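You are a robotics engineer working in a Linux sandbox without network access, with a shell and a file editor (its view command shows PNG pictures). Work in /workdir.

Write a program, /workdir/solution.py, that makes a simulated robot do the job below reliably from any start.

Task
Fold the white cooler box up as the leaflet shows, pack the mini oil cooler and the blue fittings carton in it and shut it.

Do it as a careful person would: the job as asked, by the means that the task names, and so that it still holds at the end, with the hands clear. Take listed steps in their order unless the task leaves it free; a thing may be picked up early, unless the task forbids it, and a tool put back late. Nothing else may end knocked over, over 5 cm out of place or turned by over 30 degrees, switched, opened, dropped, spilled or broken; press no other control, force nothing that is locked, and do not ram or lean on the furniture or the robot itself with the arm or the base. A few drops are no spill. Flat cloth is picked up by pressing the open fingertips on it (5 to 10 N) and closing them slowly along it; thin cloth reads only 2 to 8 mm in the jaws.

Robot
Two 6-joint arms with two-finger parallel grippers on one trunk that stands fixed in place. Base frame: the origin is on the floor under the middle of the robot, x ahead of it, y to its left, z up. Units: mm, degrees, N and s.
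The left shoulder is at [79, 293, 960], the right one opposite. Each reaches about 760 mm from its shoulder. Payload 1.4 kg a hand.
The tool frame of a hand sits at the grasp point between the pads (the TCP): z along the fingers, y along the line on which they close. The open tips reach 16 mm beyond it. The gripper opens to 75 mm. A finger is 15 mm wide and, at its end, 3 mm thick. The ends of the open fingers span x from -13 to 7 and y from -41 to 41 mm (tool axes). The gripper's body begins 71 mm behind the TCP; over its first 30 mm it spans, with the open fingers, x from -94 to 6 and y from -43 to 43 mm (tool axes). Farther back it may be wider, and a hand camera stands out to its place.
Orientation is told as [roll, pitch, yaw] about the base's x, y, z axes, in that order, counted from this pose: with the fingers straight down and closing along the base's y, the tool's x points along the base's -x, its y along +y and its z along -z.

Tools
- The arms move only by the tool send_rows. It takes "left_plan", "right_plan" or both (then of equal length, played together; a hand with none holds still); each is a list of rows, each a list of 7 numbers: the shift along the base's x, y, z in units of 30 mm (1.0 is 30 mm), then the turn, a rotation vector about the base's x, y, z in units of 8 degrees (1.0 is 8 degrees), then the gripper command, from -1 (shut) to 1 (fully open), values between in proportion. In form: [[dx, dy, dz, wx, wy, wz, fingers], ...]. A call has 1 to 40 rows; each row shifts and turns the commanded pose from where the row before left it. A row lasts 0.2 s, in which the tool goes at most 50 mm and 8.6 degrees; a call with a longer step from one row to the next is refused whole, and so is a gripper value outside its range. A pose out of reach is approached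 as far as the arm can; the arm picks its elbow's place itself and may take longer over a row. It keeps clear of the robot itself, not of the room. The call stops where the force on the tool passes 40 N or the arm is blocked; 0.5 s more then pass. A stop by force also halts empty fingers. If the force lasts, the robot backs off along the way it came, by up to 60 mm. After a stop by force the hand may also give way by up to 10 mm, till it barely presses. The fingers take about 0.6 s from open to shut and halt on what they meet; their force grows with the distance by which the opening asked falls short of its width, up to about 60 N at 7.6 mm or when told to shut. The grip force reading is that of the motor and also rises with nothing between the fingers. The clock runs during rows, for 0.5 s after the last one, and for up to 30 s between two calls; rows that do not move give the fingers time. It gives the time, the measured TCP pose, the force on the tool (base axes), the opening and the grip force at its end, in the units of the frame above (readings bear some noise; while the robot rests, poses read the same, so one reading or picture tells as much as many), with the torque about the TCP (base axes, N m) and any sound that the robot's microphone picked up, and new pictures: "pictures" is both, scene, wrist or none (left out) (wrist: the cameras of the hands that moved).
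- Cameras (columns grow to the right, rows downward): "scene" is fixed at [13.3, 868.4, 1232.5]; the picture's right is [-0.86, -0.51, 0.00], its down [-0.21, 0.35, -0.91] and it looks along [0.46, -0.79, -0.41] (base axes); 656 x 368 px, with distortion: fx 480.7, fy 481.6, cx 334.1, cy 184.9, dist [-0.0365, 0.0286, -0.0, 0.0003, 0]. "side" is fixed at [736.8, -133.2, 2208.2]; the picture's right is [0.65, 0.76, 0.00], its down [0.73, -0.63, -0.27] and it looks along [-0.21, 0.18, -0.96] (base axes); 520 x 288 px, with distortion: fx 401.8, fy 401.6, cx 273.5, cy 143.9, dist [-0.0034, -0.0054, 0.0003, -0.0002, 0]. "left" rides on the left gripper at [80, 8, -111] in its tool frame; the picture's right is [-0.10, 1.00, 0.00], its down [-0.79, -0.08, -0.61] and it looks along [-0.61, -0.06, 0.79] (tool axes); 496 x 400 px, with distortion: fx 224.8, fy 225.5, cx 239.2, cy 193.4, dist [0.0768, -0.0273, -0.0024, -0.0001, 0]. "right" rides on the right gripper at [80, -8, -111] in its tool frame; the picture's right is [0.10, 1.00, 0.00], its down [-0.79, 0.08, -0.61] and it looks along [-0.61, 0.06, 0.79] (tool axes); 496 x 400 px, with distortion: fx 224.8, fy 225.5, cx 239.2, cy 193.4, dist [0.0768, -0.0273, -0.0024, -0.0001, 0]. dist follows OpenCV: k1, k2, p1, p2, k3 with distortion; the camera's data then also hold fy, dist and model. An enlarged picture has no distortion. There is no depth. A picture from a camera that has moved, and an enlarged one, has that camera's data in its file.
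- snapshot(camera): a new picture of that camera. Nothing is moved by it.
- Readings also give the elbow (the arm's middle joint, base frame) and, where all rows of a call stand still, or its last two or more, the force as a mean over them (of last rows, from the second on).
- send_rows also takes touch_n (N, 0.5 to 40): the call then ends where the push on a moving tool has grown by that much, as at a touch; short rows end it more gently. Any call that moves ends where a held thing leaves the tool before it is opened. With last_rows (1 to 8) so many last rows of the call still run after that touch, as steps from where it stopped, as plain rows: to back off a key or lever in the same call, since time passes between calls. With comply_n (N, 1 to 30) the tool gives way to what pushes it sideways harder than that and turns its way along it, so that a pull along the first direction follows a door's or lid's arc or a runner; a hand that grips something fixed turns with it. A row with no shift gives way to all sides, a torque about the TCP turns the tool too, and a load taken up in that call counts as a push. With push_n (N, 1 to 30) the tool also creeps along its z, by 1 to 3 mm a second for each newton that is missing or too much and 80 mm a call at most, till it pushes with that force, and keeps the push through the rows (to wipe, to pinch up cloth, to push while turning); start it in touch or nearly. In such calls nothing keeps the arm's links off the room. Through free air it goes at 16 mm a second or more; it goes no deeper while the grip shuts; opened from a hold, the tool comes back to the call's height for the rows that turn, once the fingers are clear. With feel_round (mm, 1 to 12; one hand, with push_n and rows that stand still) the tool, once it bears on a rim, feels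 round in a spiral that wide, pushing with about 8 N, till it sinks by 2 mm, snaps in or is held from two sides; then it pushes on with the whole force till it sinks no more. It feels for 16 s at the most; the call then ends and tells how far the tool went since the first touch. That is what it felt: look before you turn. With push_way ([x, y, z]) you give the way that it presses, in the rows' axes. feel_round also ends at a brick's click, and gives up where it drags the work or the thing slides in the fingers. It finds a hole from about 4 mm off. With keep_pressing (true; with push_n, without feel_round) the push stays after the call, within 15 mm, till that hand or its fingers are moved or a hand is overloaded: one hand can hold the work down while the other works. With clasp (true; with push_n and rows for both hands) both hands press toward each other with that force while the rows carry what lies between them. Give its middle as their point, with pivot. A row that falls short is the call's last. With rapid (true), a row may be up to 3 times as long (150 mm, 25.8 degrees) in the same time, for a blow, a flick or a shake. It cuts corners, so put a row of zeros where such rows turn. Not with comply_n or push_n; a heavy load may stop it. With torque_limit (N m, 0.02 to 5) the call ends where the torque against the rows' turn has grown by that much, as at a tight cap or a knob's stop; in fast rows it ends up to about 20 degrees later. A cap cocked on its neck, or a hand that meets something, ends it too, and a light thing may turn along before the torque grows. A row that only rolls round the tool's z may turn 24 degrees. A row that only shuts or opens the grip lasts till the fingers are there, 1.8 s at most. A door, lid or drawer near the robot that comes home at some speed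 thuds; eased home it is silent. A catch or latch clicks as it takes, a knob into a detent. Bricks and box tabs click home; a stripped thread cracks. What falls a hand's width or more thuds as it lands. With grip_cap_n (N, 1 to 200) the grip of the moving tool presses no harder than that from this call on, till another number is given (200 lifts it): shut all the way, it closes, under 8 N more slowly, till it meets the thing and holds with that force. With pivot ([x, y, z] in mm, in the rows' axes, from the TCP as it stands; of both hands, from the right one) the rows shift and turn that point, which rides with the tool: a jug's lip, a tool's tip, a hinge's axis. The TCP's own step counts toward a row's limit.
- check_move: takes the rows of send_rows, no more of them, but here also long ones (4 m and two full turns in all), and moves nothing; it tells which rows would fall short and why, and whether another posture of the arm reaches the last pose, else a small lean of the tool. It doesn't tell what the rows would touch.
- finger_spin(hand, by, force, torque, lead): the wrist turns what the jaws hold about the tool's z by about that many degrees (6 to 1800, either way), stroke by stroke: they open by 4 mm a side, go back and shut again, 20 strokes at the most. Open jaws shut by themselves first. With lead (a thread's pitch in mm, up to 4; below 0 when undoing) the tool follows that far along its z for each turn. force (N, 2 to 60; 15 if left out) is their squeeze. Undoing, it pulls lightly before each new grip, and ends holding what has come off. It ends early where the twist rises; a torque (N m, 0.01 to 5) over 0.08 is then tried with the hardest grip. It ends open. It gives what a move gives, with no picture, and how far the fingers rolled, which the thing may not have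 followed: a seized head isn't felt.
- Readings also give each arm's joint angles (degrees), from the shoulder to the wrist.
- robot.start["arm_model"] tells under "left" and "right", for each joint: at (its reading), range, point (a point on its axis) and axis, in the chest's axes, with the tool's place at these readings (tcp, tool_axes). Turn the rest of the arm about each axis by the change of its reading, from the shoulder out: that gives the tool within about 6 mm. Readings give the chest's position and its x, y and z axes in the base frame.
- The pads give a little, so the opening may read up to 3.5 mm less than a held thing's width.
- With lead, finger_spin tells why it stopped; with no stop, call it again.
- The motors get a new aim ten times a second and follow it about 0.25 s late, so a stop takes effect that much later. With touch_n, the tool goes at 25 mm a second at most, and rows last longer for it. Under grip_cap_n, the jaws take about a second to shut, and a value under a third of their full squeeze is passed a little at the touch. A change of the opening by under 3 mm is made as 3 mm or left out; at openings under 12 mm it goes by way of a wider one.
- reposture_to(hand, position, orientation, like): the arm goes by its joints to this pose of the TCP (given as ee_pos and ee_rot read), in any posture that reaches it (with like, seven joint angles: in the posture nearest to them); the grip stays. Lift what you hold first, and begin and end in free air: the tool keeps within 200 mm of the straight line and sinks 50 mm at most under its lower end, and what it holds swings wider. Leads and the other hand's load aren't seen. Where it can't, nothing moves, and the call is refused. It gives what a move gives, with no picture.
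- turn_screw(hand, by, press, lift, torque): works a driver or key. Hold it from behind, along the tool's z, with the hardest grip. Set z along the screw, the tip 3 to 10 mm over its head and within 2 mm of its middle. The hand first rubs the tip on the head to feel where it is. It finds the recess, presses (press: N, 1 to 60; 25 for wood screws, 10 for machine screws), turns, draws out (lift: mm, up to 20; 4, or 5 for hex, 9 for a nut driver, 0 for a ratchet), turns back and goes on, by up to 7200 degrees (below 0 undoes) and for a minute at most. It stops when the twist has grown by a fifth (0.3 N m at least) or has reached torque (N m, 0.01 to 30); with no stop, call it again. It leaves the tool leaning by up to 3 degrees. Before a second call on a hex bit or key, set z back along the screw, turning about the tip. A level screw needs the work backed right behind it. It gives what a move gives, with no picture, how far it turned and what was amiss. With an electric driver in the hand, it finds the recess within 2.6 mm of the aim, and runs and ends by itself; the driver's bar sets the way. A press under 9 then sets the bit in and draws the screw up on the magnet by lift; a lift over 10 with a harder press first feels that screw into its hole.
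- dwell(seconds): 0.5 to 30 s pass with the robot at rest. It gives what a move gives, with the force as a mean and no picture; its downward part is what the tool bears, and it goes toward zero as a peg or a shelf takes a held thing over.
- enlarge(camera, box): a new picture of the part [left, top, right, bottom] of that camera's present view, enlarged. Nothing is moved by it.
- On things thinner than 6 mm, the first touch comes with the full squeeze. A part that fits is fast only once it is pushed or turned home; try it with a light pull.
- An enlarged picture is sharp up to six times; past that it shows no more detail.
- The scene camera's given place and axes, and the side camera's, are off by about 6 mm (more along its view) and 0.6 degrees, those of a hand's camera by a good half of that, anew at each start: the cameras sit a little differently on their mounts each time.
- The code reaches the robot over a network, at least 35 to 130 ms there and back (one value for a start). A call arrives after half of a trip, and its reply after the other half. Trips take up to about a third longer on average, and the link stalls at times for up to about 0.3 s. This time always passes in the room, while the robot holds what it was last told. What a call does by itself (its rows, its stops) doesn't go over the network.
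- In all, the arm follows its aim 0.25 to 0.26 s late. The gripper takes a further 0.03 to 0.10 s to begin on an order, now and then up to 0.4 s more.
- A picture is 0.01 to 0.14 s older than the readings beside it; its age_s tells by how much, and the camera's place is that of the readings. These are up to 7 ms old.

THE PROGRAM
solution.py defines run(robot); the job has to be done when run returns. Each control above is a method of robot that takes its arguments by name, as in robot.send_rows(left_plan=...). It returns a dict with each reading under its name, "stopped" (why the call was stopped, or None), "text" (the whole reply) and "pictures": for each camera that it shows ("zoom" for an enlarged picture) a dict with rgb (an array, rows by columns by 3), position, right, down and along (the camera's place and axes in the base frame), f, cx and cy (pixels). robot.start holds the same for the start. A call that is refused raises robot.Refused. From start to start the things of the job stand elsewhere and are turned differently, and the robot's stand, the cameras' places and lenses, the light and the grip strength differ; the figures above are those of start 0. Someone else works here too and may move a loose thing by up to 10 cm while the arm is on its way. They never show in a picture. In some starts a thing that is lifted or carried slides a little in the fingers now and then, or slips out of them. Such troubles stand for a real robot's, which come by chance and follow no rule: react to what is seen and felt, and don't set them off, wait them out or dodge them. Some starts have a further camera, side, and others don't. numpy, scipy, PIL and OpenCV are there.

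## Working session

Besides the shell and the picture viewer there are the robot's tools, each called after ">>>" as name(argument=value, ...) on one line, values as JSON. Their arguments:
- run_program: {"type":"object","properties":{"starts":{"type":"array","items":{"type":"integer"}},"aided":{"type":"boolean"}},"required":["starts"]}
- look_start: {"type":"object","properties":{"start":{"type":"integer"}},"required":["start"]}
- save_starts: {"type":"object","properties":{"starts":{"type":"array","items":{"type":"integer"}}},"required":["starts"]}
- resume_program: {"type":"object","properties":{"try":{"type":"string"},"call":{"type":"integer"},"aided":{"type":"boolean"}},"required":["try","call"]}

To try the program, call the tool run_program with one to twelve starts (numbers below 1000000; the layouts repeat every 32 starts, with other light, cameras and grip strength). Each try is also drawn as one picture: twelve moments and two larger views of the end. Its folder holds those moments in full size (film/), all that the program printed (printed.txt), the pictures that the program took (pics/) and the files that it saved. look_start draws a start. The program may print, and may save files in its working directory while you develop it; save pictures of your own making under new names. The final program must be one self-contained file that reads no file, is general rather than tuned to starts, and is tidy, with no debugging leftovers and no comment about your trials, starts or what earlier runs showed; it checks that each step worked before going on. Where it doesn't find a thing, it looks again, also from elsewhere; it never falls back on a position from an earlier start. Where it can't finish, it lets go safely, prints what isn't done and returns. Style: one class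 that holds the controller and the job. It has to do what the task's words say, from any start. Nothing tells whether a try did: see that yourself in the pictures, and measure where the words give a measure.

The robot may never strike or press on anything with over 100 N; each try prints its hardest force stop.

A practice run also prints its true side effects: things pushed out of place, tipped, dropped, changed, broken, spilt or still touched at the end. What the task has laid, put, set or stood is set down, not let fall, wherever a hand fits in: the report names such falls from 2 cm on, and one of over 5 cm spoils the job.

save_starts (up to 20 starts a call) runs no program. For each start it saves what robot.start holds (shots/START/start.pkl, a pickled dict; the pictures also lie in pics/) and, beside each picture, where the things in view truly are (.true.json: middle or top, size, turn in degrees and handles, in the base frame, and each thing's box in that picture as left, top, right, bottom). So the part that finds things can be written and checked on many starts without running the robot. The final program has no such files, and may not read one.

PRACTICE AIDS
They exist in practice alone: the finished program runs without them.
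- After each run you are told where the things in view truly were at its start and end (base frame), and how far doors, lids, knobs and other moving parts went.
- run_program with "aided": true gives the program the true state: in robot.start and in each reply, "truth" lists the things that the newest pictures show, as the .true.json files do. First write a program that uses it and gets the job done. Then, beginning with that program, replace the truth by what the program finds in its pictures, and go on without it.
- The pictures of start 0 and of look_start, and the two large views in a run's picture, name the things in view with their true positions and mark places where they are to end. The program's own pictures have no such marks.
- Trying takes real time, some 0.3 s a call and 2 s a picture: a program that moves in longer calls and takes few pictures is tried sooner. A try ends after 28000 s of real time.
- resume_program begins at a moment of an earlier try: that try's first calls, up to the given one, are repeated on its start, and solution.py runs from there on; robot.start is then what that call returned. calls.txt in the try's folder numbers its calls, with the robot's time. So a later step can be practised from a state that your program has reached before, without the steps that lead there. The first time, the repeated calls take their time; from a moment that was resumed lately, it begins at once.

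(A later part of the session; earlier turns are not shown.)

```bash
cd /workdir; ls; ls dev; wc -l dev/*.py; ls runs | tail -5
```

```text
dev
pics
runs
shots
solution.py
start0
__pycache__
aid.py
base.py
blk.py
cal.pkl
ctl.py
dry.py
e1.py
e2.py
fold.py
geo.py
job.py
lay.py
lg.py
m1.png
m2.png
map.py
map2.py
map3.py
model.pkl
mont.py
ortho.png
ortho.py
t1.py
t2.py
t3.py
t3b.py
t4.py
t5.py
t6.py
t7.py
t8.py
   36 dev/aid.py
   34 dev/base.py
   11 dev/blk.py
  184 dev/ctl.py
   40 dev/dry.py
   23 dev/e1.py
   29 dev/e2.py
  175 dev/fold.py
  150 dev/geo.py
  474 dev/job.py
   11 dev/lay.py
   14 dev/lg.py
   33 dev/map.py
   15 dev/map2.py
   18 dev/map3.py
   14 dev/mont.py
   25 dev/ortho.py
   20 dev/t1.py
   19 dev/t2.py
   33 dev/t3.py
   35 dev/t3b.py
   18 dev/t4.py
   17 dev/t5.py
   18 dev/t6.py
   35 dev/t7.py
   14 dev/t8.py
 1495 total
060_start10
061_start10
062_start10
063_start10
064_start10
```

```bash
cd /workdir; cat dev/geo.py
```

```text
import numpy as np, cv2
from scipy.spatial.transform import Rotation as Rot
from scipy.optimize import least_squares
R0=np.diag([-1.,1.,-1.])
def rpy2R(rpy): return Rot.from_euler('xyz',rpy,degrees=True).as_matrix()@R0
def R2rpy(R): return Rot.from_matrix(R@R0.T).as_euler('xyz',degrees=True)
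def rv(v): return cv2.Rodrigues(np.radians(np.asarray(v,float)))[0]
def logR(R): return np.degrees(Rot.from_matrix(R).as_rotvec())
def TF(R=None,p=(0,0,0)):
    T=np.eye(4); T[:3,3]=p
    if R is not None: T[:3,:3]=R
    return T
def inv(T): return TF(T[:3,:3].T,-T[:3,:3].T@T[:3,3])
def ap(T,P): return np.asarray(P,float)@T[:3,:3].T+T[:3,3]
def about(p,w):
    R=rv(w); p=np.asarray(p,float); return TF(R,p-R@p)
def twist(x): return TF(rv(x[3:6]),x[:3])
def untwist(T): return np.r_[T[:3,3],logR(T[:3,:3])]
def unit(v): v=np.asarray(v,float); return v/np.sqrt(v@v)
def camT(c): return TF(np.c_[c['right'],c['down'],c['along']],c['position'])
def project(c,Pc):
    z=np.maximum(Pc[...,2],1.); x=Pc[...,0]/z; y=Pc[...,1]/z
    if 'dist' in c:
        k1,k2,p1,p2,k3=c['dist']; r2=np.minimum(x*x+y*y,2.6); s=1+r2*(k1+r2*(k2+r2*k3))
        x,y=x*s+2*p1*x*y+p2*(r2+2*x*x),y*s+p1*(r2+2*y*y)+2*p2*x*y
    return np.stack([c['cx']+c['f']*x,c['cy']+c.get('fy',c['f'])*y],-1)
# ---- arm
AX=np.array([[0,0,1],[0,1,0],[0,1,0],[0,1,0],[0,0,-1],[1,0,0]],float)
PT=np.array([[0,0,0],[20,0,0],[20,0,264],[265,0,324],[339,0,324],[339,0,324]],float)
QZ=np.array([0,0,90,0,90,0.])
LO=np.array([-148,-88,2,-88,2,-118.]);HI=np.array([173,118,175,88,178,118.])
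TOOL0=TF(np.array([[0,0,1],[0,1,0],[-1,0,0.]]),(505.3,0,280))
SG={'left':np.array([-1,1,1,1,-1,-1.]),'right':np.ones(6)}
BASE={'left':np.array([60,300,960.]),'right':np.array([60,-300,960.])}
def cross(a,b): return np.array([a[1]*b[2]-a[2]*b[1],a[2]*b[0]-a[0]*b[2],a[0]*b[1]-a[1]*b[0]])
SCREW=np.array([np.block([[np.cross(np.eye(3),a),np.cross(p,a)[:,None]],[np.zeros(4)]]) for a,p in zip(AX,PT)]); SCREW2=SCREW@SCREW
def fk(h,q,links=False):
    a=np.radians((q-QZ)*SG[h])[:,None,None]; L=np.eye(4)+np.sin(a)*SCREW+(1-np.cos(a))*SCREW2; L[0,:3,3]+=BASE[h]
    for j in range(1,6): L[j]=L[j-1]@L[j]
    return (L[5]@TOOL0,L) if links else L[5]@TOOL0
def ik(h,T):
    R=T[:3,:3]; W=T[:3,3]-166.3*R[:,2]-44*R[:,0]-BASE[h]
    a=np.arctan2(W[1],W[0]); r=np.hypot(W[0],W[1])-20
    M=rv([0,0,-np.degrees(a)])@R@TOOL0[:3,:3].T
    z=M[:,0]; b=np.arcsin(np.clip(-z[1],-1,1)); pit=np.arctan2(-z[2],z[0])
    if pit<-np.pi/2: pit+=2*np.pi
    N=(rv([0,np.degrees(pit),0])@rv([0,0,-np.degrees(b)])).T@M
    roll=np.arctan2(N[2,1],N[1,1])
    x=r-74*np.cos(pit); y=W[2]+74*np.sin(pit); d=np.hypot(x,y); l1,l2=264,np.hypot(245,60)
    c=(d*d-l1*l1-l2*l2)/(2*l1*l2)
    if abs(c)>1: return None
    e=np.arccos(c); j2=np.arctan2(x,y)-np.arctan2(l2*np.sin(e),l1+l2*np.cos(e)); j3=e-np.arctan2(245,60)
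    return np.degrees([a,j2,j3,pit-j2-j3,b,roll])*SG[h]+QZ
def margin(h,T):
    q=ik(h,T)
    return -99 if q is None else min((q-LO).min(),(HI-q).min(),q[2]-20)
def joints(r,h): return np.delete(r[h+'_joint angles'],2)
def toolT(r,h): return TF(rpy2R(r[h+'_ee_rot']),r[h+'_ee_pos'])
# ---- blank outline (right half)
HALF=[(0,-166.6),(33,-166.6),(35.3,-169.6),(65.5,-169.6),(68,-166.6),(85.4,-166.6),(88.3,-123.6),(88.5,-116.8),(92.9,-116.8),None,
      (95,-127),(124.4,-127),(134.4,-107),(134.4,-68.6),(136.5,-68.6),(136.5,68.6),(134.4,68.6),(134.4,101),(124.3,120.4),(95,120.4),None,
      (87.4,123.3),(94.4,124.7),(100.2,128.3),(109,137.3),(116.3,148.7),(123.8,163.5),(123.8,228.2),(87.4,243),(87.4,250),(81.5,250),(70,286),(0,286),None,
      (31.7,-68),(31.7,-62.7),(69,-62.7),(69,-68),(31.7,-68),None,(95,68.6),(95,120.4)][:-3]
def outline(step=4.):
    P=[];N=[]
    for sg in(1,-1):
        for a,b in zip(HALF,HALF[1:]):
            if a is None or b is None: continue
            a=np.array(a,float);b=np.array(b,float);L=np.linalg.norm(b-a)
            if L<5.5: continue
            n=max(1,int((L-3)/step)); t=(b-a)/L
            for s in (np.arange(n)+.5)/n*(L-3)+1.5:
                P.append([(a+t*s)[0]*sg,(a+t*s)[1],1.5]);N.append([t[1]*sg,-t[0],0])
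    return np.array(P),np.array(N)
OP,ON=outline()
def find_edges(img,uv,n,reach):
    s=np.arange(-reach-2,reach+2.01,.5)
    X=uv[:,None,:]+n[:,None,:]*s[None,:,None]
    v=cv2.remap(img,X[...,0].astype('f4'),X[...,1].astype('f4'),cv2.INTER_LINEAR,borderMode=cv2.BORDER_REPLICATE)
    g=(v[:,:-4]-v[:,4:])
    sc=g*np.exp(-.5*(s[2:-2]/(1.5*reach))**2)
    k=np.clip(sc.argmax(1),1,g.shape[1]-2); i=np.arange(len(k))
    a,b,c=g[i,k-1],g[i,k],g[i,k+1]
    off=s[2:-2][k]+.5*np.clip(.5*(a-c)/np.minimum(a-2*b+c,-1e-6),-1,1)
    return off,b,v[i,k],v[i,k+4]
def fit_flat(c,Tcb,reaches=(25,14,8,4,2.5,2.5),mask=None):
    """pose of blank in the camera frame"""
    img=cv2.GaussianBlur(c['rgb'][...,2].astype('f4'),(0,0),.7); h,w=img.shape
    white=np.percentile(img,85)
    for reach in reaches:
        Pc=ap(Tcb,OP); uv=project(c,Pc); tg=np.cross([0,0,1.],ON)
        t=project(c,ap(Tcb,OP+tg*.5))-uv; t/=np.linalg.norm(t,axis=1)[:,None]+1e-9
        n=np.c_[t[:,1],-t[:,0]]; n*=np.sign(((project(c,ap(Tcb,OP+ON*.5))-uv)*n).sum(1))[:,None]
        ok=(Pc[:,2]>30)&(uv[:,0]>3)&(uv[:,0]<w-4)&(uv[:,1]>3)&(uv[:,1]<h-4)&(np.hypot(Pc[:,0],Pc[:,1])<1.6*Pc[:,2])
        off,g,vi,vo=find_edges(img,uv,n,reach)
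        tgt=uv+n*off[:,None]
        if mask is not None:
            q=np.clip(tgt.round().astype(int),0,[w-1,h-1]); ok&=~mask[q[:,1],q[:,0]]
        vis=ok.sum()
        ok&=(g>.13*white)&(vi>.55*white)
        if ok.sum()<15: return Tcb,0,9,None
        cen=OP[ok].mean(0); C=TF(None,cen)
        f=lambda x: ((project(c,ap(Tcb@C@twist(x)@inv(C),OP[ok]))-tgt[ok])*n[ok]).sum(1)
        r=least_squares(f,np.zeros(6),loss='cauchy',f_scale=max(.3,reach/6),max_nfev=15)
        Tcb=Tcb@C@twist(r.x)@inv(C)
    good=abs(r.fun)<.7
    return Tcb,int(good.sum()),float(np.median(abs(r.fun))),(OP[ok][good],tgt[ok][good],n[ok][good])
def finger_mask(c,width,Tct,grow=3):
    h,w=c['rgb'].shape[:2]; m=np.zeros((h,w),'u1')
    for sg in(1,-1):
        for part in ([(x,y,z) for x,y,z in [(6.5,0,16),(-5,0,16),(6.5,3,16),(-5,3,16),(6.5,0,-10),(6.5,7,-10),(-30,0,-10),(-30,5,-10)]],
                     [(6.5,0,-10),(6.5,7,-10),(-30,0,-10),(-30,5,-10),(6.5,0,-62),(6.5,23,-62),(6.5,23,-48),(-94,0,-62),(-94,10,-62)]):
            P=np.array(part,float);P[:,1]=sg*(P[:,1]+width/2)
            cv2.fillConvexPoly(m,cv2.convexHull(project(c,ap(Tct,P)).round().astype('i4')),1)
    P=np.array([(x,y,z) for x in(6,-94) for y in(-45,45) for z in(-60,-100)],float)
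    cv2.fillConvexPoly(m,cv2.convexHull(project(c,ap(Tct,P)).round().astype('i4')),1)
    return cv2.dilate(m,np.ones((2*grow+1,)*2,'u1'))>0
def boxT(x,y,yaw,z=741.5): return TF(rv([0,0,yaw]),(x,y,z))
def truth_box(tr):
    T={t['name'].replace('white cooler box','').strip():t for t in tr}
    return T
def rays(c,uv):
    uv=np.asarray(uv,float); x=(uv[...,0]-c['cx'])/c['f']; y=(uv[...,1]-c['cy'])/c.get('fy',c['f'])
    if 'dist' in c:
        K=np.array([[c['f'],0,c['cx']],[0,c.get('fy',c['f']),c['cy']],[0,0,1]])
        xy=cv2.undistortPoints(uv.reshape(-1,1,2),K,np.array(c['dist'],float)).reshape(uv.shape); x,y=xy[...,0],xy[...,1]
    return np.stack([x,y,np.ones_like(x)],-1)
def tip_ray(z,Tct,sg):
    """camera ray to the apex of a finger in an enlarged picture"""
    g=cv2.GaussianBlur(z['rgb'][...,0].astype('f4'),(0,0),1.)
    a=project(z,ap(Tct,[6.5,0,16])); b=project(z,ap(Tct,[6.5,0,6])); d=unit(a-b)
    dark=np.percentile(g,4); bright=np.percentile(g,70)
    m=(g<dark+.42*(bright-dark)).astype('u1')
    m=cv2.morphologyEx(m,cv2.MORPH_OPEN,np.ones((9,9),'u1'))
    n,lab,st,_=cv2.connectedComponentsWithStats(m)
    k=1+np.argmax([(lab[-5]==i).sum() for i in range(1,n)])
    yy,xx=np.nonzero(lab==k); P=np.c_[xx,yy]; t=P@d; top=np.sort(t)[-4]
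    side=np.array([-d[1],d[0]]); band=P[(t>top-9)&(t<top-3)]@side
    uv=d*top+side*band.mean()
    return rays(z,uv),uv,np.ptp(band)
def jac(h,q,point=(0,0,0)):
    T,L=fk(h,q,True); axes=np.einsum('jab,jb->aj',L[:,:3,:3],AX)*SG[h]
    return np.vstack([cross(axes,ap(T,point)[:,None]-np.einsum('jab,jb->aj',L[:,:3,:3],PT)-L[:,:3,3].T)/1000,axes])
def grav(h,q):
    T,L=fk(h,q,True); tau=np.zeros(6)
    for i,p,m in [(1,[20,0,130],1.4),(2,[140,0,324],1.0),(3,[320,0,340],.45),(4,[370,0,324],.4),(5,[410,0,324],.6)]:
        P=ap(L[i],p)
        for j in range(i+1):
            a=L[j][:3,:3]@AX[j]*SG[h][j]; d=P-ap(L[j],PT[j]); tau[j]+=-9.81*m*(d[1]*a[0]-d[0]*a[1])/1000
    return tau
```

```bash
cd /workdir
sed -n 1,240p dev/job.py
```

```text
import itertools
from functools import partial,lru_cache
from geo import *
H=('left','right'); OTHER={'left':'right','right':'left'}; UP=np.array([0,0,1.]); Z3=np.zeros(3); TIP=np.array([0,0,16.])
KJ=np.array([80,80,80,10,10,10.]); FR=np.array([.25,.85,.55,.55,.5,.4]); TABLE=740.
HINGE={'RS':(None,(91.5,0),(1,0)),'LS':(None,(-91.5,0),(-1,0)),
 'RF':('RS',(115,-68.2),(0,-1)),'RB':('RS',(115,68.2),(0,1)),'LF':('LS',(-115,-68.2),(0,-1)),'LB':('LS',(-115,68.2),(0,1)),
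 'FW':(None,(0,-71.6),(0,-1)),'WT':('FW',(0,-116.7),(0,-1)),'IW':('WT',(0,-123.5),(0,-1)),
 'BW':(None,(0,71.5),(0,1)),'LID':('BW',(0,116.5),(0,1)),'RW':('LID',(87.1,195),(1,0)),'LW':('LID',(-87.1,195),(-1,0)),'TK':('LID',(0,249.7),(0,1))}
def mirror(P): return [(-x,y) for x,y in P[::-1]]
def both(P): return P+mirror(P)
SHAPE={None:both([(91.5,-71.6),(91.5,71.5)]),'RS':[(91.5,-68.6),(136.5,-68.6),(136.5,68.6),(91.5,68.6)],
 'RF':[(95,-127),(124.4,-127),(134.4,-107),(134.4,-68.2),(95,-68.2)],'RB':[(95,68.2),(134.4,68.2),(134.4,101),(124.3,120.4),(95,120.4)],
 'FW':both([(92.9,-116.7),(92.9,-71.6)]),'WT':both([(88.4,-123.5),(88.4,-116.7)]),'IW':both([(85.4,-166.6),(88.3,-123.5)]),
 'BW':both([(92.9,71.5),(92.9,116.5)]),'LID':both([(87.2,116.5),(87.2,249.7)]),'TK':both([(81.5,249.7),(70,286)]),
 'RW':[(87.1,123.3),(94.4,124.7),(100.2,128.3),(109,137.3),(116.3,148.7),(123.8,163.5),(123.8,228.2),(87.1,243)]}
for k in('S','F','B','W'): SHAPE['L'+k]=mirror(SHAPE['R'+k])
def panel(n,ang):
    if n is None: return np.eye(4)
    par,p,u=HINGE[n]; return panel(par,ang)@about((*p,0),cross((*u,0),UP)*ang.get(n,0))
def rim(P,step):
    P=np.array(P,float); return np.vstack([np.linspace(a,b,int(np.linalg.norm(b-a)/step)+1,endpoint=False) for a,b in zip(P,np.roll(P,-1,0))])
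RIM={n:np.pad(rim(P,12),((0,0),(0,1))) for n,P in SHAPE.items()}
def cloud(ang,names=SHAPE): return np.vstack([ap(panel(n,ang),RIM[n]) for n in names])
def cs(a): return np.cos(np.radians(a)),np.sin(np.radians(a))
def lerp(A,B,s): return TF(rv(logR(B[:3,:3]@A[:3,:3].T)*s)@A[:3,:3],A[:3,3]*(1-s)+B[:3,3]*s)
def frame(z,x):
    z=unit(z); x=unit(x-z*(z@x)); return np.array([x,cross(z,x),z]).T
def pose(p,R,off=TIP): return TF(R,np.asarray(p,float)-R@off)
def dist(A,B): return np.sqrt(np.maximum((A*A).sum(1)[:,None]+(B*B).sum(1)-2*A@B.T,0))
def corner(R,d):
    C=np.array([(x,y,15.5) for x in(5.5,-4) for y in(2.5,-2.5)]); k=C@R.T@d; wt=np.exp((k-k.max())/.7); return wt@C/wt.sum()
def leaning(h,p,lean,roll=0,swing=0):
    """tool axes at p, the fingers leaning away from the shoulder"""
    d=rv(UP*swing)@unit((p-BASE[h])*(1,1,0)); c,sn=cs(lean)
    return frame(d*sn-UP*c,-d)@rv([0,0,roll])
def leading(R,n,depth):
    """the tip, set forward to the plane in which the shut fingers, so deep behind an edge, meet a face that they push along n"""
    C=np.array([(x,y*(3+.16*d),16-d) for d in(0,depth) for x in(6.5,-5-d) for y in(1,-1)]); m=R.T@n
    return TIP+m*((C-TIP)@m).max()
FINGER=np.array([(0,2,5,9),(-10,5,-18,16),(-22,10,-45,23)]); PALM=np.array([(x,y,z,27) for x,u,z in((-15,22,-85),(-70,22,-85),(-44,40,-105)) for y in(u,-u)]+[(-44,0,-135,38),(82,0,-113,24),(35,0,-118,14)])
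LINKS=np.array([(339,0,324,43),(339,0,380,40),(300,0,385,40),(265,0,324,50),(210,0,324,46),(150,0,324,41),(90,0,320,41.)]); LINK_OF=[4,3,3,3,2,2,2]
def spheres(h,q,w):
    T,L=fk(h,q,True); F=FINGER+(0,w/2,0,0); S=np.vstack([F,F*(1,-1,1,1),PALM,LINKS]); n=len(LINKS); L=L[LINK_OF]
    S[:-n,:3]=ap(T,S[:-n,:3]); S[-n:,:3]=np.einsum('jab,jb->ja',L[:,:3,:3],LINKS[:,:3])+L[:,:3,3]
    return S
def gap(A,B): return (dist(A[:,:3],B[:,:3])-A[:,None,3]-B[:,3]).min()
def off_platform(S): return (np.hypot(np.maximum(S[:,0]-160,0),np.maximum(S[:,2]-845,0))-S[:,3]).min()
@lru_cache
def skin(w):
    E=np.vstack([np.linspace(a,b,7) for a,b in(((6.5,3,16),(6.5,21,-50)),((-5,3,16),(-75,10,-55)),((0,3,16),(-35,18,-55)))])+(0,w/2,0)
    E=np.vstack([E,[(x,y,z) for x in(6,-27,-60,-94) for y,z in((15,-71),(45,-71),(67,-95))],[(104,8,-115),(82,20,-95),(-44,50,-160),(6,0,-160),(-94,0,-160)]])
    return np.vstack([E,E*(1,-1,1)])
def loaded(h,q,off,F,M=Z3): return q+np.degrees(jac(h,q,off).T@np.r_[F,M]/KJ)
def bearable(h,k,press):
    """the downward force, up to press, that the soft joints give within their travel"""
    q=ik(h,k.T)
    if q is None: return 0
    give=np.linalg.norm(fk(h,loaded(h,q,k.off,-20*UP))[:3,3]-k.T[:3,3])/20
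    return min(press,112/give,13000/np.linalg.norm((k.T[:3,3]-BASE[h])[:2]))
def slack(q): return min((q-LO).min(),(HI-q).min(),q[2]-18)
def above(h,T,dz):
    p=ap(T,TIP)+UP*dz; ax=unit(cross(p-BASE[h],UP))
    for a in range(0,60,3):
        A=pose(p,rv(ax*a)@T[:3,:3]); q=ik(h,A)
        if q is not None and q[2]>34 and q[3]>-84: return A
    return TF(None,UP*dz)@T
PARK={h:pose((370,sg*320,900),R0) for h,sg in(('left',1),('right',-1))}
GOODS={'mini oil cooler':(140,48,26),'blue fittings carton':(80,34,26)}
class Trouble(Exception): pass
class Key:
    """A wanted tool pose, with the force that its point `off` is to exert, the opening and the least number of rows."""
    def __init__(s,T,F=Z3,w=0,off=TIP,rows=1,M=Z3,shut=False): s.T,s.F,s.w,s.off,s.rows,s.M,s.shut=T,np.array(F,float),w,np.array(off,float),rows,np.array(M,float),shut
    M=Z3; shut=False
    def but(s,**kw): return Key(**{**s.__dict__,'rows':1,**kw})
def between(a,b,t): return Key(lerp(a.T,b.T,t),a.F+(b.F-a.F)*t,a.w+(b.w-a.w)*t,a.off+(b.off-a.off)*t,1,a.M+(b.M-a.M)*t,b.shut)
def touch_down(k): return [k.but(T=TF(None,UP*14)@k.T,F=Z3,M=Z3),k.but(F=-1.5*UP,M=Z3,rows=4),k.but(rows=3)]
def room(h,keys):
    """spheres that the arm takes up at these keys, or None if one is out of reach"""
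    S=[]
    Q=[ik(h,k.T) for k in keys]
    if any(q is None or slack(q)<4 or q[2]<30 for q in Q): return None
    for k,q in zip(keys,Q):
        S.append(spheres(h,q,k.w))
        if k.F.any():
            q=loaded(h,q,k.off,k.F)
            if slack(q)<1.5: return None
            S.append(spheres(h,q,k.w))
    S=np.vstack(S); return S if off_platform(S)>3 else None
class Job:
    def __init__(s,robot):
        s.robot=robot; s.last=dict(robot.start)
        s.cmd={h:toolT(s.last,h) for h in H}; s.bias={h:np.zeros(6) for h in H}; s.sgn={h:np.zeros(6) for h in H}
        s.key={h:Key(s.true(h),w=s.last[h+'_width']) for h in H}; s.holder=s.pin=None
    def call(s,name,**kw):
        r=getattr(s.robot,name)(**kw); s.last.update(r); return r
    def P(s,p): return ap(s.B,p)
    def V(s,v): return s.B[:3,:3]@np.asarray(v,float)
    def tip(s,h): return ap(inv(s.B)@s.true(h),s.key[h].off)
    # ---- motion
    def command(s,h,k):
        q=ik(h,s.raw(h,k.T)); q0=ik(h,s.raw(h,s.key[h].T))
        if q is None: raise Trouble('a pose is out of reach')
        if q0 is not None: s.sgn[h]=np.clip(s.sgn[h]+(q-q0)/.15,-1,1)
        s.key[h]=k; load=loaded(h,q,k.off,k.F,k.M)-q
        load*=min(1,108/(np.linalg.norm(fk(h,q+load)[:3,3]-fk(h,q)[:3,3])+1))
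        return fk(h,np.clip(q+load+FR*s.sgn[h]*max(0,1-np.linalg.norm(k.F)/14)+s.bias[h],LO+.4,HI-.4))
    def anchor(s,*hands):
        for h in hands:
            s.cmd[h]=toolT(s.last,h); s.key[h]=Key(s.true(h),w=s.last[h+'_width']); s.bias[h]=np.zeros(6)
            if s.holder==h: s.holder=None
    def recover(s):
        """lets go, draws the fingers back along themselves and lifts both hands"""
        for h in H:
            k=s.key[h]
            if ap(k.T,TIP)[2]>TABLE+70: continue
            k=k.but(F=Z3,M=Z3,shut=False,w=0 if h==s.holder else min(75,s.last[h+'_width']+14),rows=3); s.holder=None if s.holder==h else s.holder
            s.play({h:s.rows(h,[k,k.but(T=TF(None,UP*8)@k.T@TF(None,(0,0,-25)),rows=3)])},grip_cap_n=200)
        s.rise(*H)
    def play(s,plans,**kw):
        """plans: hand -> one key per row"""
        n=max(map(len,plans.values())); rows={h:[] for h in plans}
        for i in range(n):
            C={h:s.command(h,K[min(i,len(K)-1)]) for h,K in plans.items()}
            D={h:np.r_[(C[h][:3,3]-s.cmd[h][:3,3])/30,logR(C[h][:3,:3]@s.cmd[h][:3,:3].T)/8] for h in C}
            m=max(1,int(np.ceil(max(max(np.linalg.norm(d[:3])/1.64,np.linalg.norm(d[3:])/1.06) for d in D.values()))))
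            for h in C: rows[h]+=[[*map(float,D[h]/m),-1. if s.key[h].shut else float(np.clip(s.key[h].w/37.5-1,-1,1))]]*m; s.cmd[h]=C[h]
        for i in range(0,len(rows[h]),40):
            r=s.call('send_rows',**{h+'_plan':R[i:i+40] for h,R in rows.items()},**kw)
            short=[k+str(v) for k,v in r.items() if 'out of reach' in k]
            if r['stopped'] or short: s.anchor(*plans); raise Trouble(r['stopped'] or short[0])
    def rows(s,h,keys,step=30.):
        a=s.key[h]; out=[]
        for b in keys:
            n=max(b.rows,int(np.ceil(max(np.linalg.norm(b.T[:3,3]-a.T[:3,3])/step,np.linalg.norm(logR(b.T[:3,:3]@a.T[:3,:3].T))/7))))
            out+=[between(a,b,(i+1)/n) for i in range(n)]; a=b
        return out
    def move(s,h,*keys,**kw):
        """the other hand, if it holds the box down, bears half of the sideways load"""
        plans={h:s.rows(h,keys)}
        if s.holder==OTHER[h]:
            plans[s.holder]=[s.pin.but(F=s.pin.F-.45*a.F*(1,1,0)) for a in plans[h]]
        s.play(plans,**kw)
    def exerted(s,h):
        k=s.key[h]; J=jac(h,joints(s.last,h),k.off)[:3]
        return k.F+np.linalg.solve(J/KJ@J.T*1000,ap(k.T,k.off)-ap(s.true(h),k.off))
    def settle(s,h,tol=1.5,tries=2):
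        for i in range(tries):
            k=s.key[h]
            if np.linalg.norm(ap(k.T,k.off)-ap(s.true(h),k.off))<tol: break
            s.bias[h]=s.bias[h]+.8*(ik(h,s.raw(h,k.T))-joints(s.last,h)); s.play({h:[k]})
    def rise(s,*hands,z=75):
        plans={}
        for h in hands:
            k=s.key[h]; dz=TABLE+z-ap(k.T,TIP)[2]
            keys=([k.but(F=Z3,M=Z3,rows=2)] if k.F.any() else [])+([k.but(T=above(h,k.T,dz),F=Z3,M=Z3)] if dz>3 else [])
            if keys: plans[h]=s.rows(h,keys)
            if s.holder==h: s.holder=None
        if plans: s.play(plans)
    def sweep(s,start,goal):
        Q={h:(ik(h,start[h].T),ik(h,goal.get(h,start[h]).T)) for h in H}; n=1
        while True:
            J={h:np.linspace(a,b,n+1) for h,(a,b) in Q.items()}; P={h:[fk(h,q) for q in J[h]] for h in goal}
            if all(np.linalg.norm(a[:3,3]-b[:3,3])<46 and np.linalg.norm(logR(a[:3,:3]@b[:3,:3].T))<8 for p in P.values() for a,b in zip(p,p[1:])): break
            n+=1+n//8
        plans={}
        for h in goal:
            z=np.array([ap(T,TIP)[2] for T in P[h]]); lift=np.maximum(0,np.linspace(z[0],z[-1],n+1)-z)
            plans[h]=[goal[h].but(T=TF(None,UP*d)@T) for T,d in zip(P[h][1:],lift[1:])]
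        S=[[spheres(h,J[h][i],max(start[h].w,goal.get(h,start[h]).w)) for h in H] for i in range(1,n+1)]
        return plans,min(min(gap(a,b),off_platform(a)+10,off_platform(b)+10) for a,b in S)
    def goto(s,goal):
        """through free air, by way of the parking places where the hands would meet"""
        park={h:goal[h].but(T=PARK[h]) for h in goal}; best=None
        routes=[[goal]]+[[{h:park[h]},{OTHER[h]:goal[OTHER[h]]},{h:goal[h]}] for h in goal if len(goal)>1]+[[park,goal]]
        for route in routes:
            at=dict(s.key); legs=[]; clear=999
            for leg in route:
                plans,c=s.sweep(at,leg); legs.append(plans); clear=min(clear,c); at.update(leg)
            if best is None or clear>best[0]+3: best=(clear,legs)
            if clear>6: break
        for h in goal: s.bias[h]=s.bias[h]*0
        for plans in best[1]: s.play(plans)
    # ---- choosing postures
    def holds(s,h,spots,press,obstacles):
        out=[]; E=skin(0)
        for i,p in enumerate(spots):
            p=s.P(np.r_[p,1.5][:3]); d=p-BASE[h]; az=np.degrees(np.arctan2(d[1],d[0]))
            for lean,daz,roll in itertools.product((8,20,32,44,54),(0,-30,30,-60,60),(0,-45,45,-90,90)):
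                d=np.r_[cs(az+daz),0]; R=frame(d*cs(lean)[1]-UP*cs(lean)[0],-d)@rv([0,0,roll]); off=corner(R,-UP)
                k=Key(pose(p,R,off),Z3,0,off); W=ap(k.T,E)
                if (W[:,2]-TABLE+.3*(E[:,2]-16)).min()<-4 or(len(obstacles) and dist(W,obstacles).min()<14): continue
                f=bearable(h,k,press); k.F=-f*UP; S=room(h,[k])
                if S is not None: out.append((i*1.5+lean*.1+abs(daz)*.05+abs(roll)*.02+(press-f)*1.2,k,S))
        return sorted(out,key=lambda c:c[0])
    def pins(s,spots,press,sweeps,h):
        C=np.vstack([cloud(s.ang),*sweeps]); obstacles=s.P(C[C[:,2]>8]); out=s.holds(h,spots,press,obstacles); k=s.pin
        if s.holder==h and min(np.linalg.norm(s.tip(h)[:2]-p[:2]) for p in spots)<20 and(not len(obstacles) or dist(ap(k.T,skin(0)),obstacles).min()>12):
            out.insert(0,(-4,k.but(F=-bearable(h,k,press)*UP),room(h,[k])))
        return out
    def slant(s,lam,b,spin):
        """tool axes with the fingers leaning by lam towards the back of the box and by b along it, closing across the box"""
        c,sn=cs(lam); return frame(s.V((np.tan(np.radians(b)),sn,-c)),s.V((spin,0,0)))
    def ramps(s,h):
        """the shut fingers stand on the front wall"""
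        out=[]
        for a,b,lam,spin in itertools.product((0,25,-25),(0,15,-15,28,-28),(40,30),(1,-1)):
            R=s.slant(lam,b,spin); off=corner(R,-UP); k=Key(pose(s.P((a,-68.5,47)),R,off),s.V((0,4,-15)),0,off); S=room(h,[k])
            if S is not None: out.append((abs(a)*.1+abs(b)*.15+(40-lam)*.3,k,S))
        return sorted(out,key=lambda c:c[0])
    def team(s,options,holders,until=None):
        """options: (cost, hand, function giving keys). Puts the holder down and the worker over its first key."""
        holds={}; best=None
        for cost,h,make in sorted(options,key=lambda c:c[0]):
            if best and cost>best[0]-2: break
            keys=make(); S=room(h,keys)
            if S is None: continue
            o=OTHER[h]; S=room(h,keys[:until]) if until else S
            if o not in holds: holds[o]=holders(o)
            for c2,k,S2 in holds[o]:
                if best and cost+c2>best[0]: break
                g=gap(S,S2); c=cost+c2+max(0,50-g)*.5
                if g>0 and(best is None or c<best[0]): best=(c,h,keys,k,g,make,c2<0)
        if best is None: raise Trouble('no posture for both hands')
        c,h,keys,k,g,make,stay=best; o=OTHER[h]; s.note('team %s cost %.0f gap %.0f'%(h,c,g),'holder',ap(inv(s.B)@k.T,k.off),s.B[:3,:3].T@k.T[:3,2]*10,k.F[2].round())
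        z=max(TABLE+70,s.P(cloud(s.ang))[:,2].max()+25); hover=keys[0].but(T=above(h,keys[0].T,max(0,z-ap(keys[0].T,TIP)[2])),F=Z3)
        if stay:
            s.rise(h,z=z-TABLE); s.goto({h:hover}); s.play({o:[k]})
        else:
            s.rise(*H,z=z-TABLE); s.goto({h:hover,o:k.but(T=above(o,k.T,max(30,z-ap(k.T,TIP)[2])),F=Z3)})
            K=touch_down(k); s.play({o:s.rows(o,K[:1])}); s.settle(o); s.play({o:s.rows(o,K[1:])}); s.holder=o
        s.pin=k
        return h,make
    def slide(s,goal,press=14):
        B0=s.B; mid=TF(None,(0,55,0)); Bs=[lerp(B0@mid,goal@mid,t)@inv(mid) for t in np.linspace(0,1,5)]; best=None
        spots=[(sg*x,y) for sg in(1,-1) for x,y in((115,0),(115,-95),(115,92),(105,195),(50,-145),(45,267),(55,94))]
        def keys(h,p):
            P=[ap(B,(*p,1.5)) for B in Bs]; out=[]
            if min(q[0] for q in P)<s.edge+15: return
            for lean in(12,24,36,48):
```

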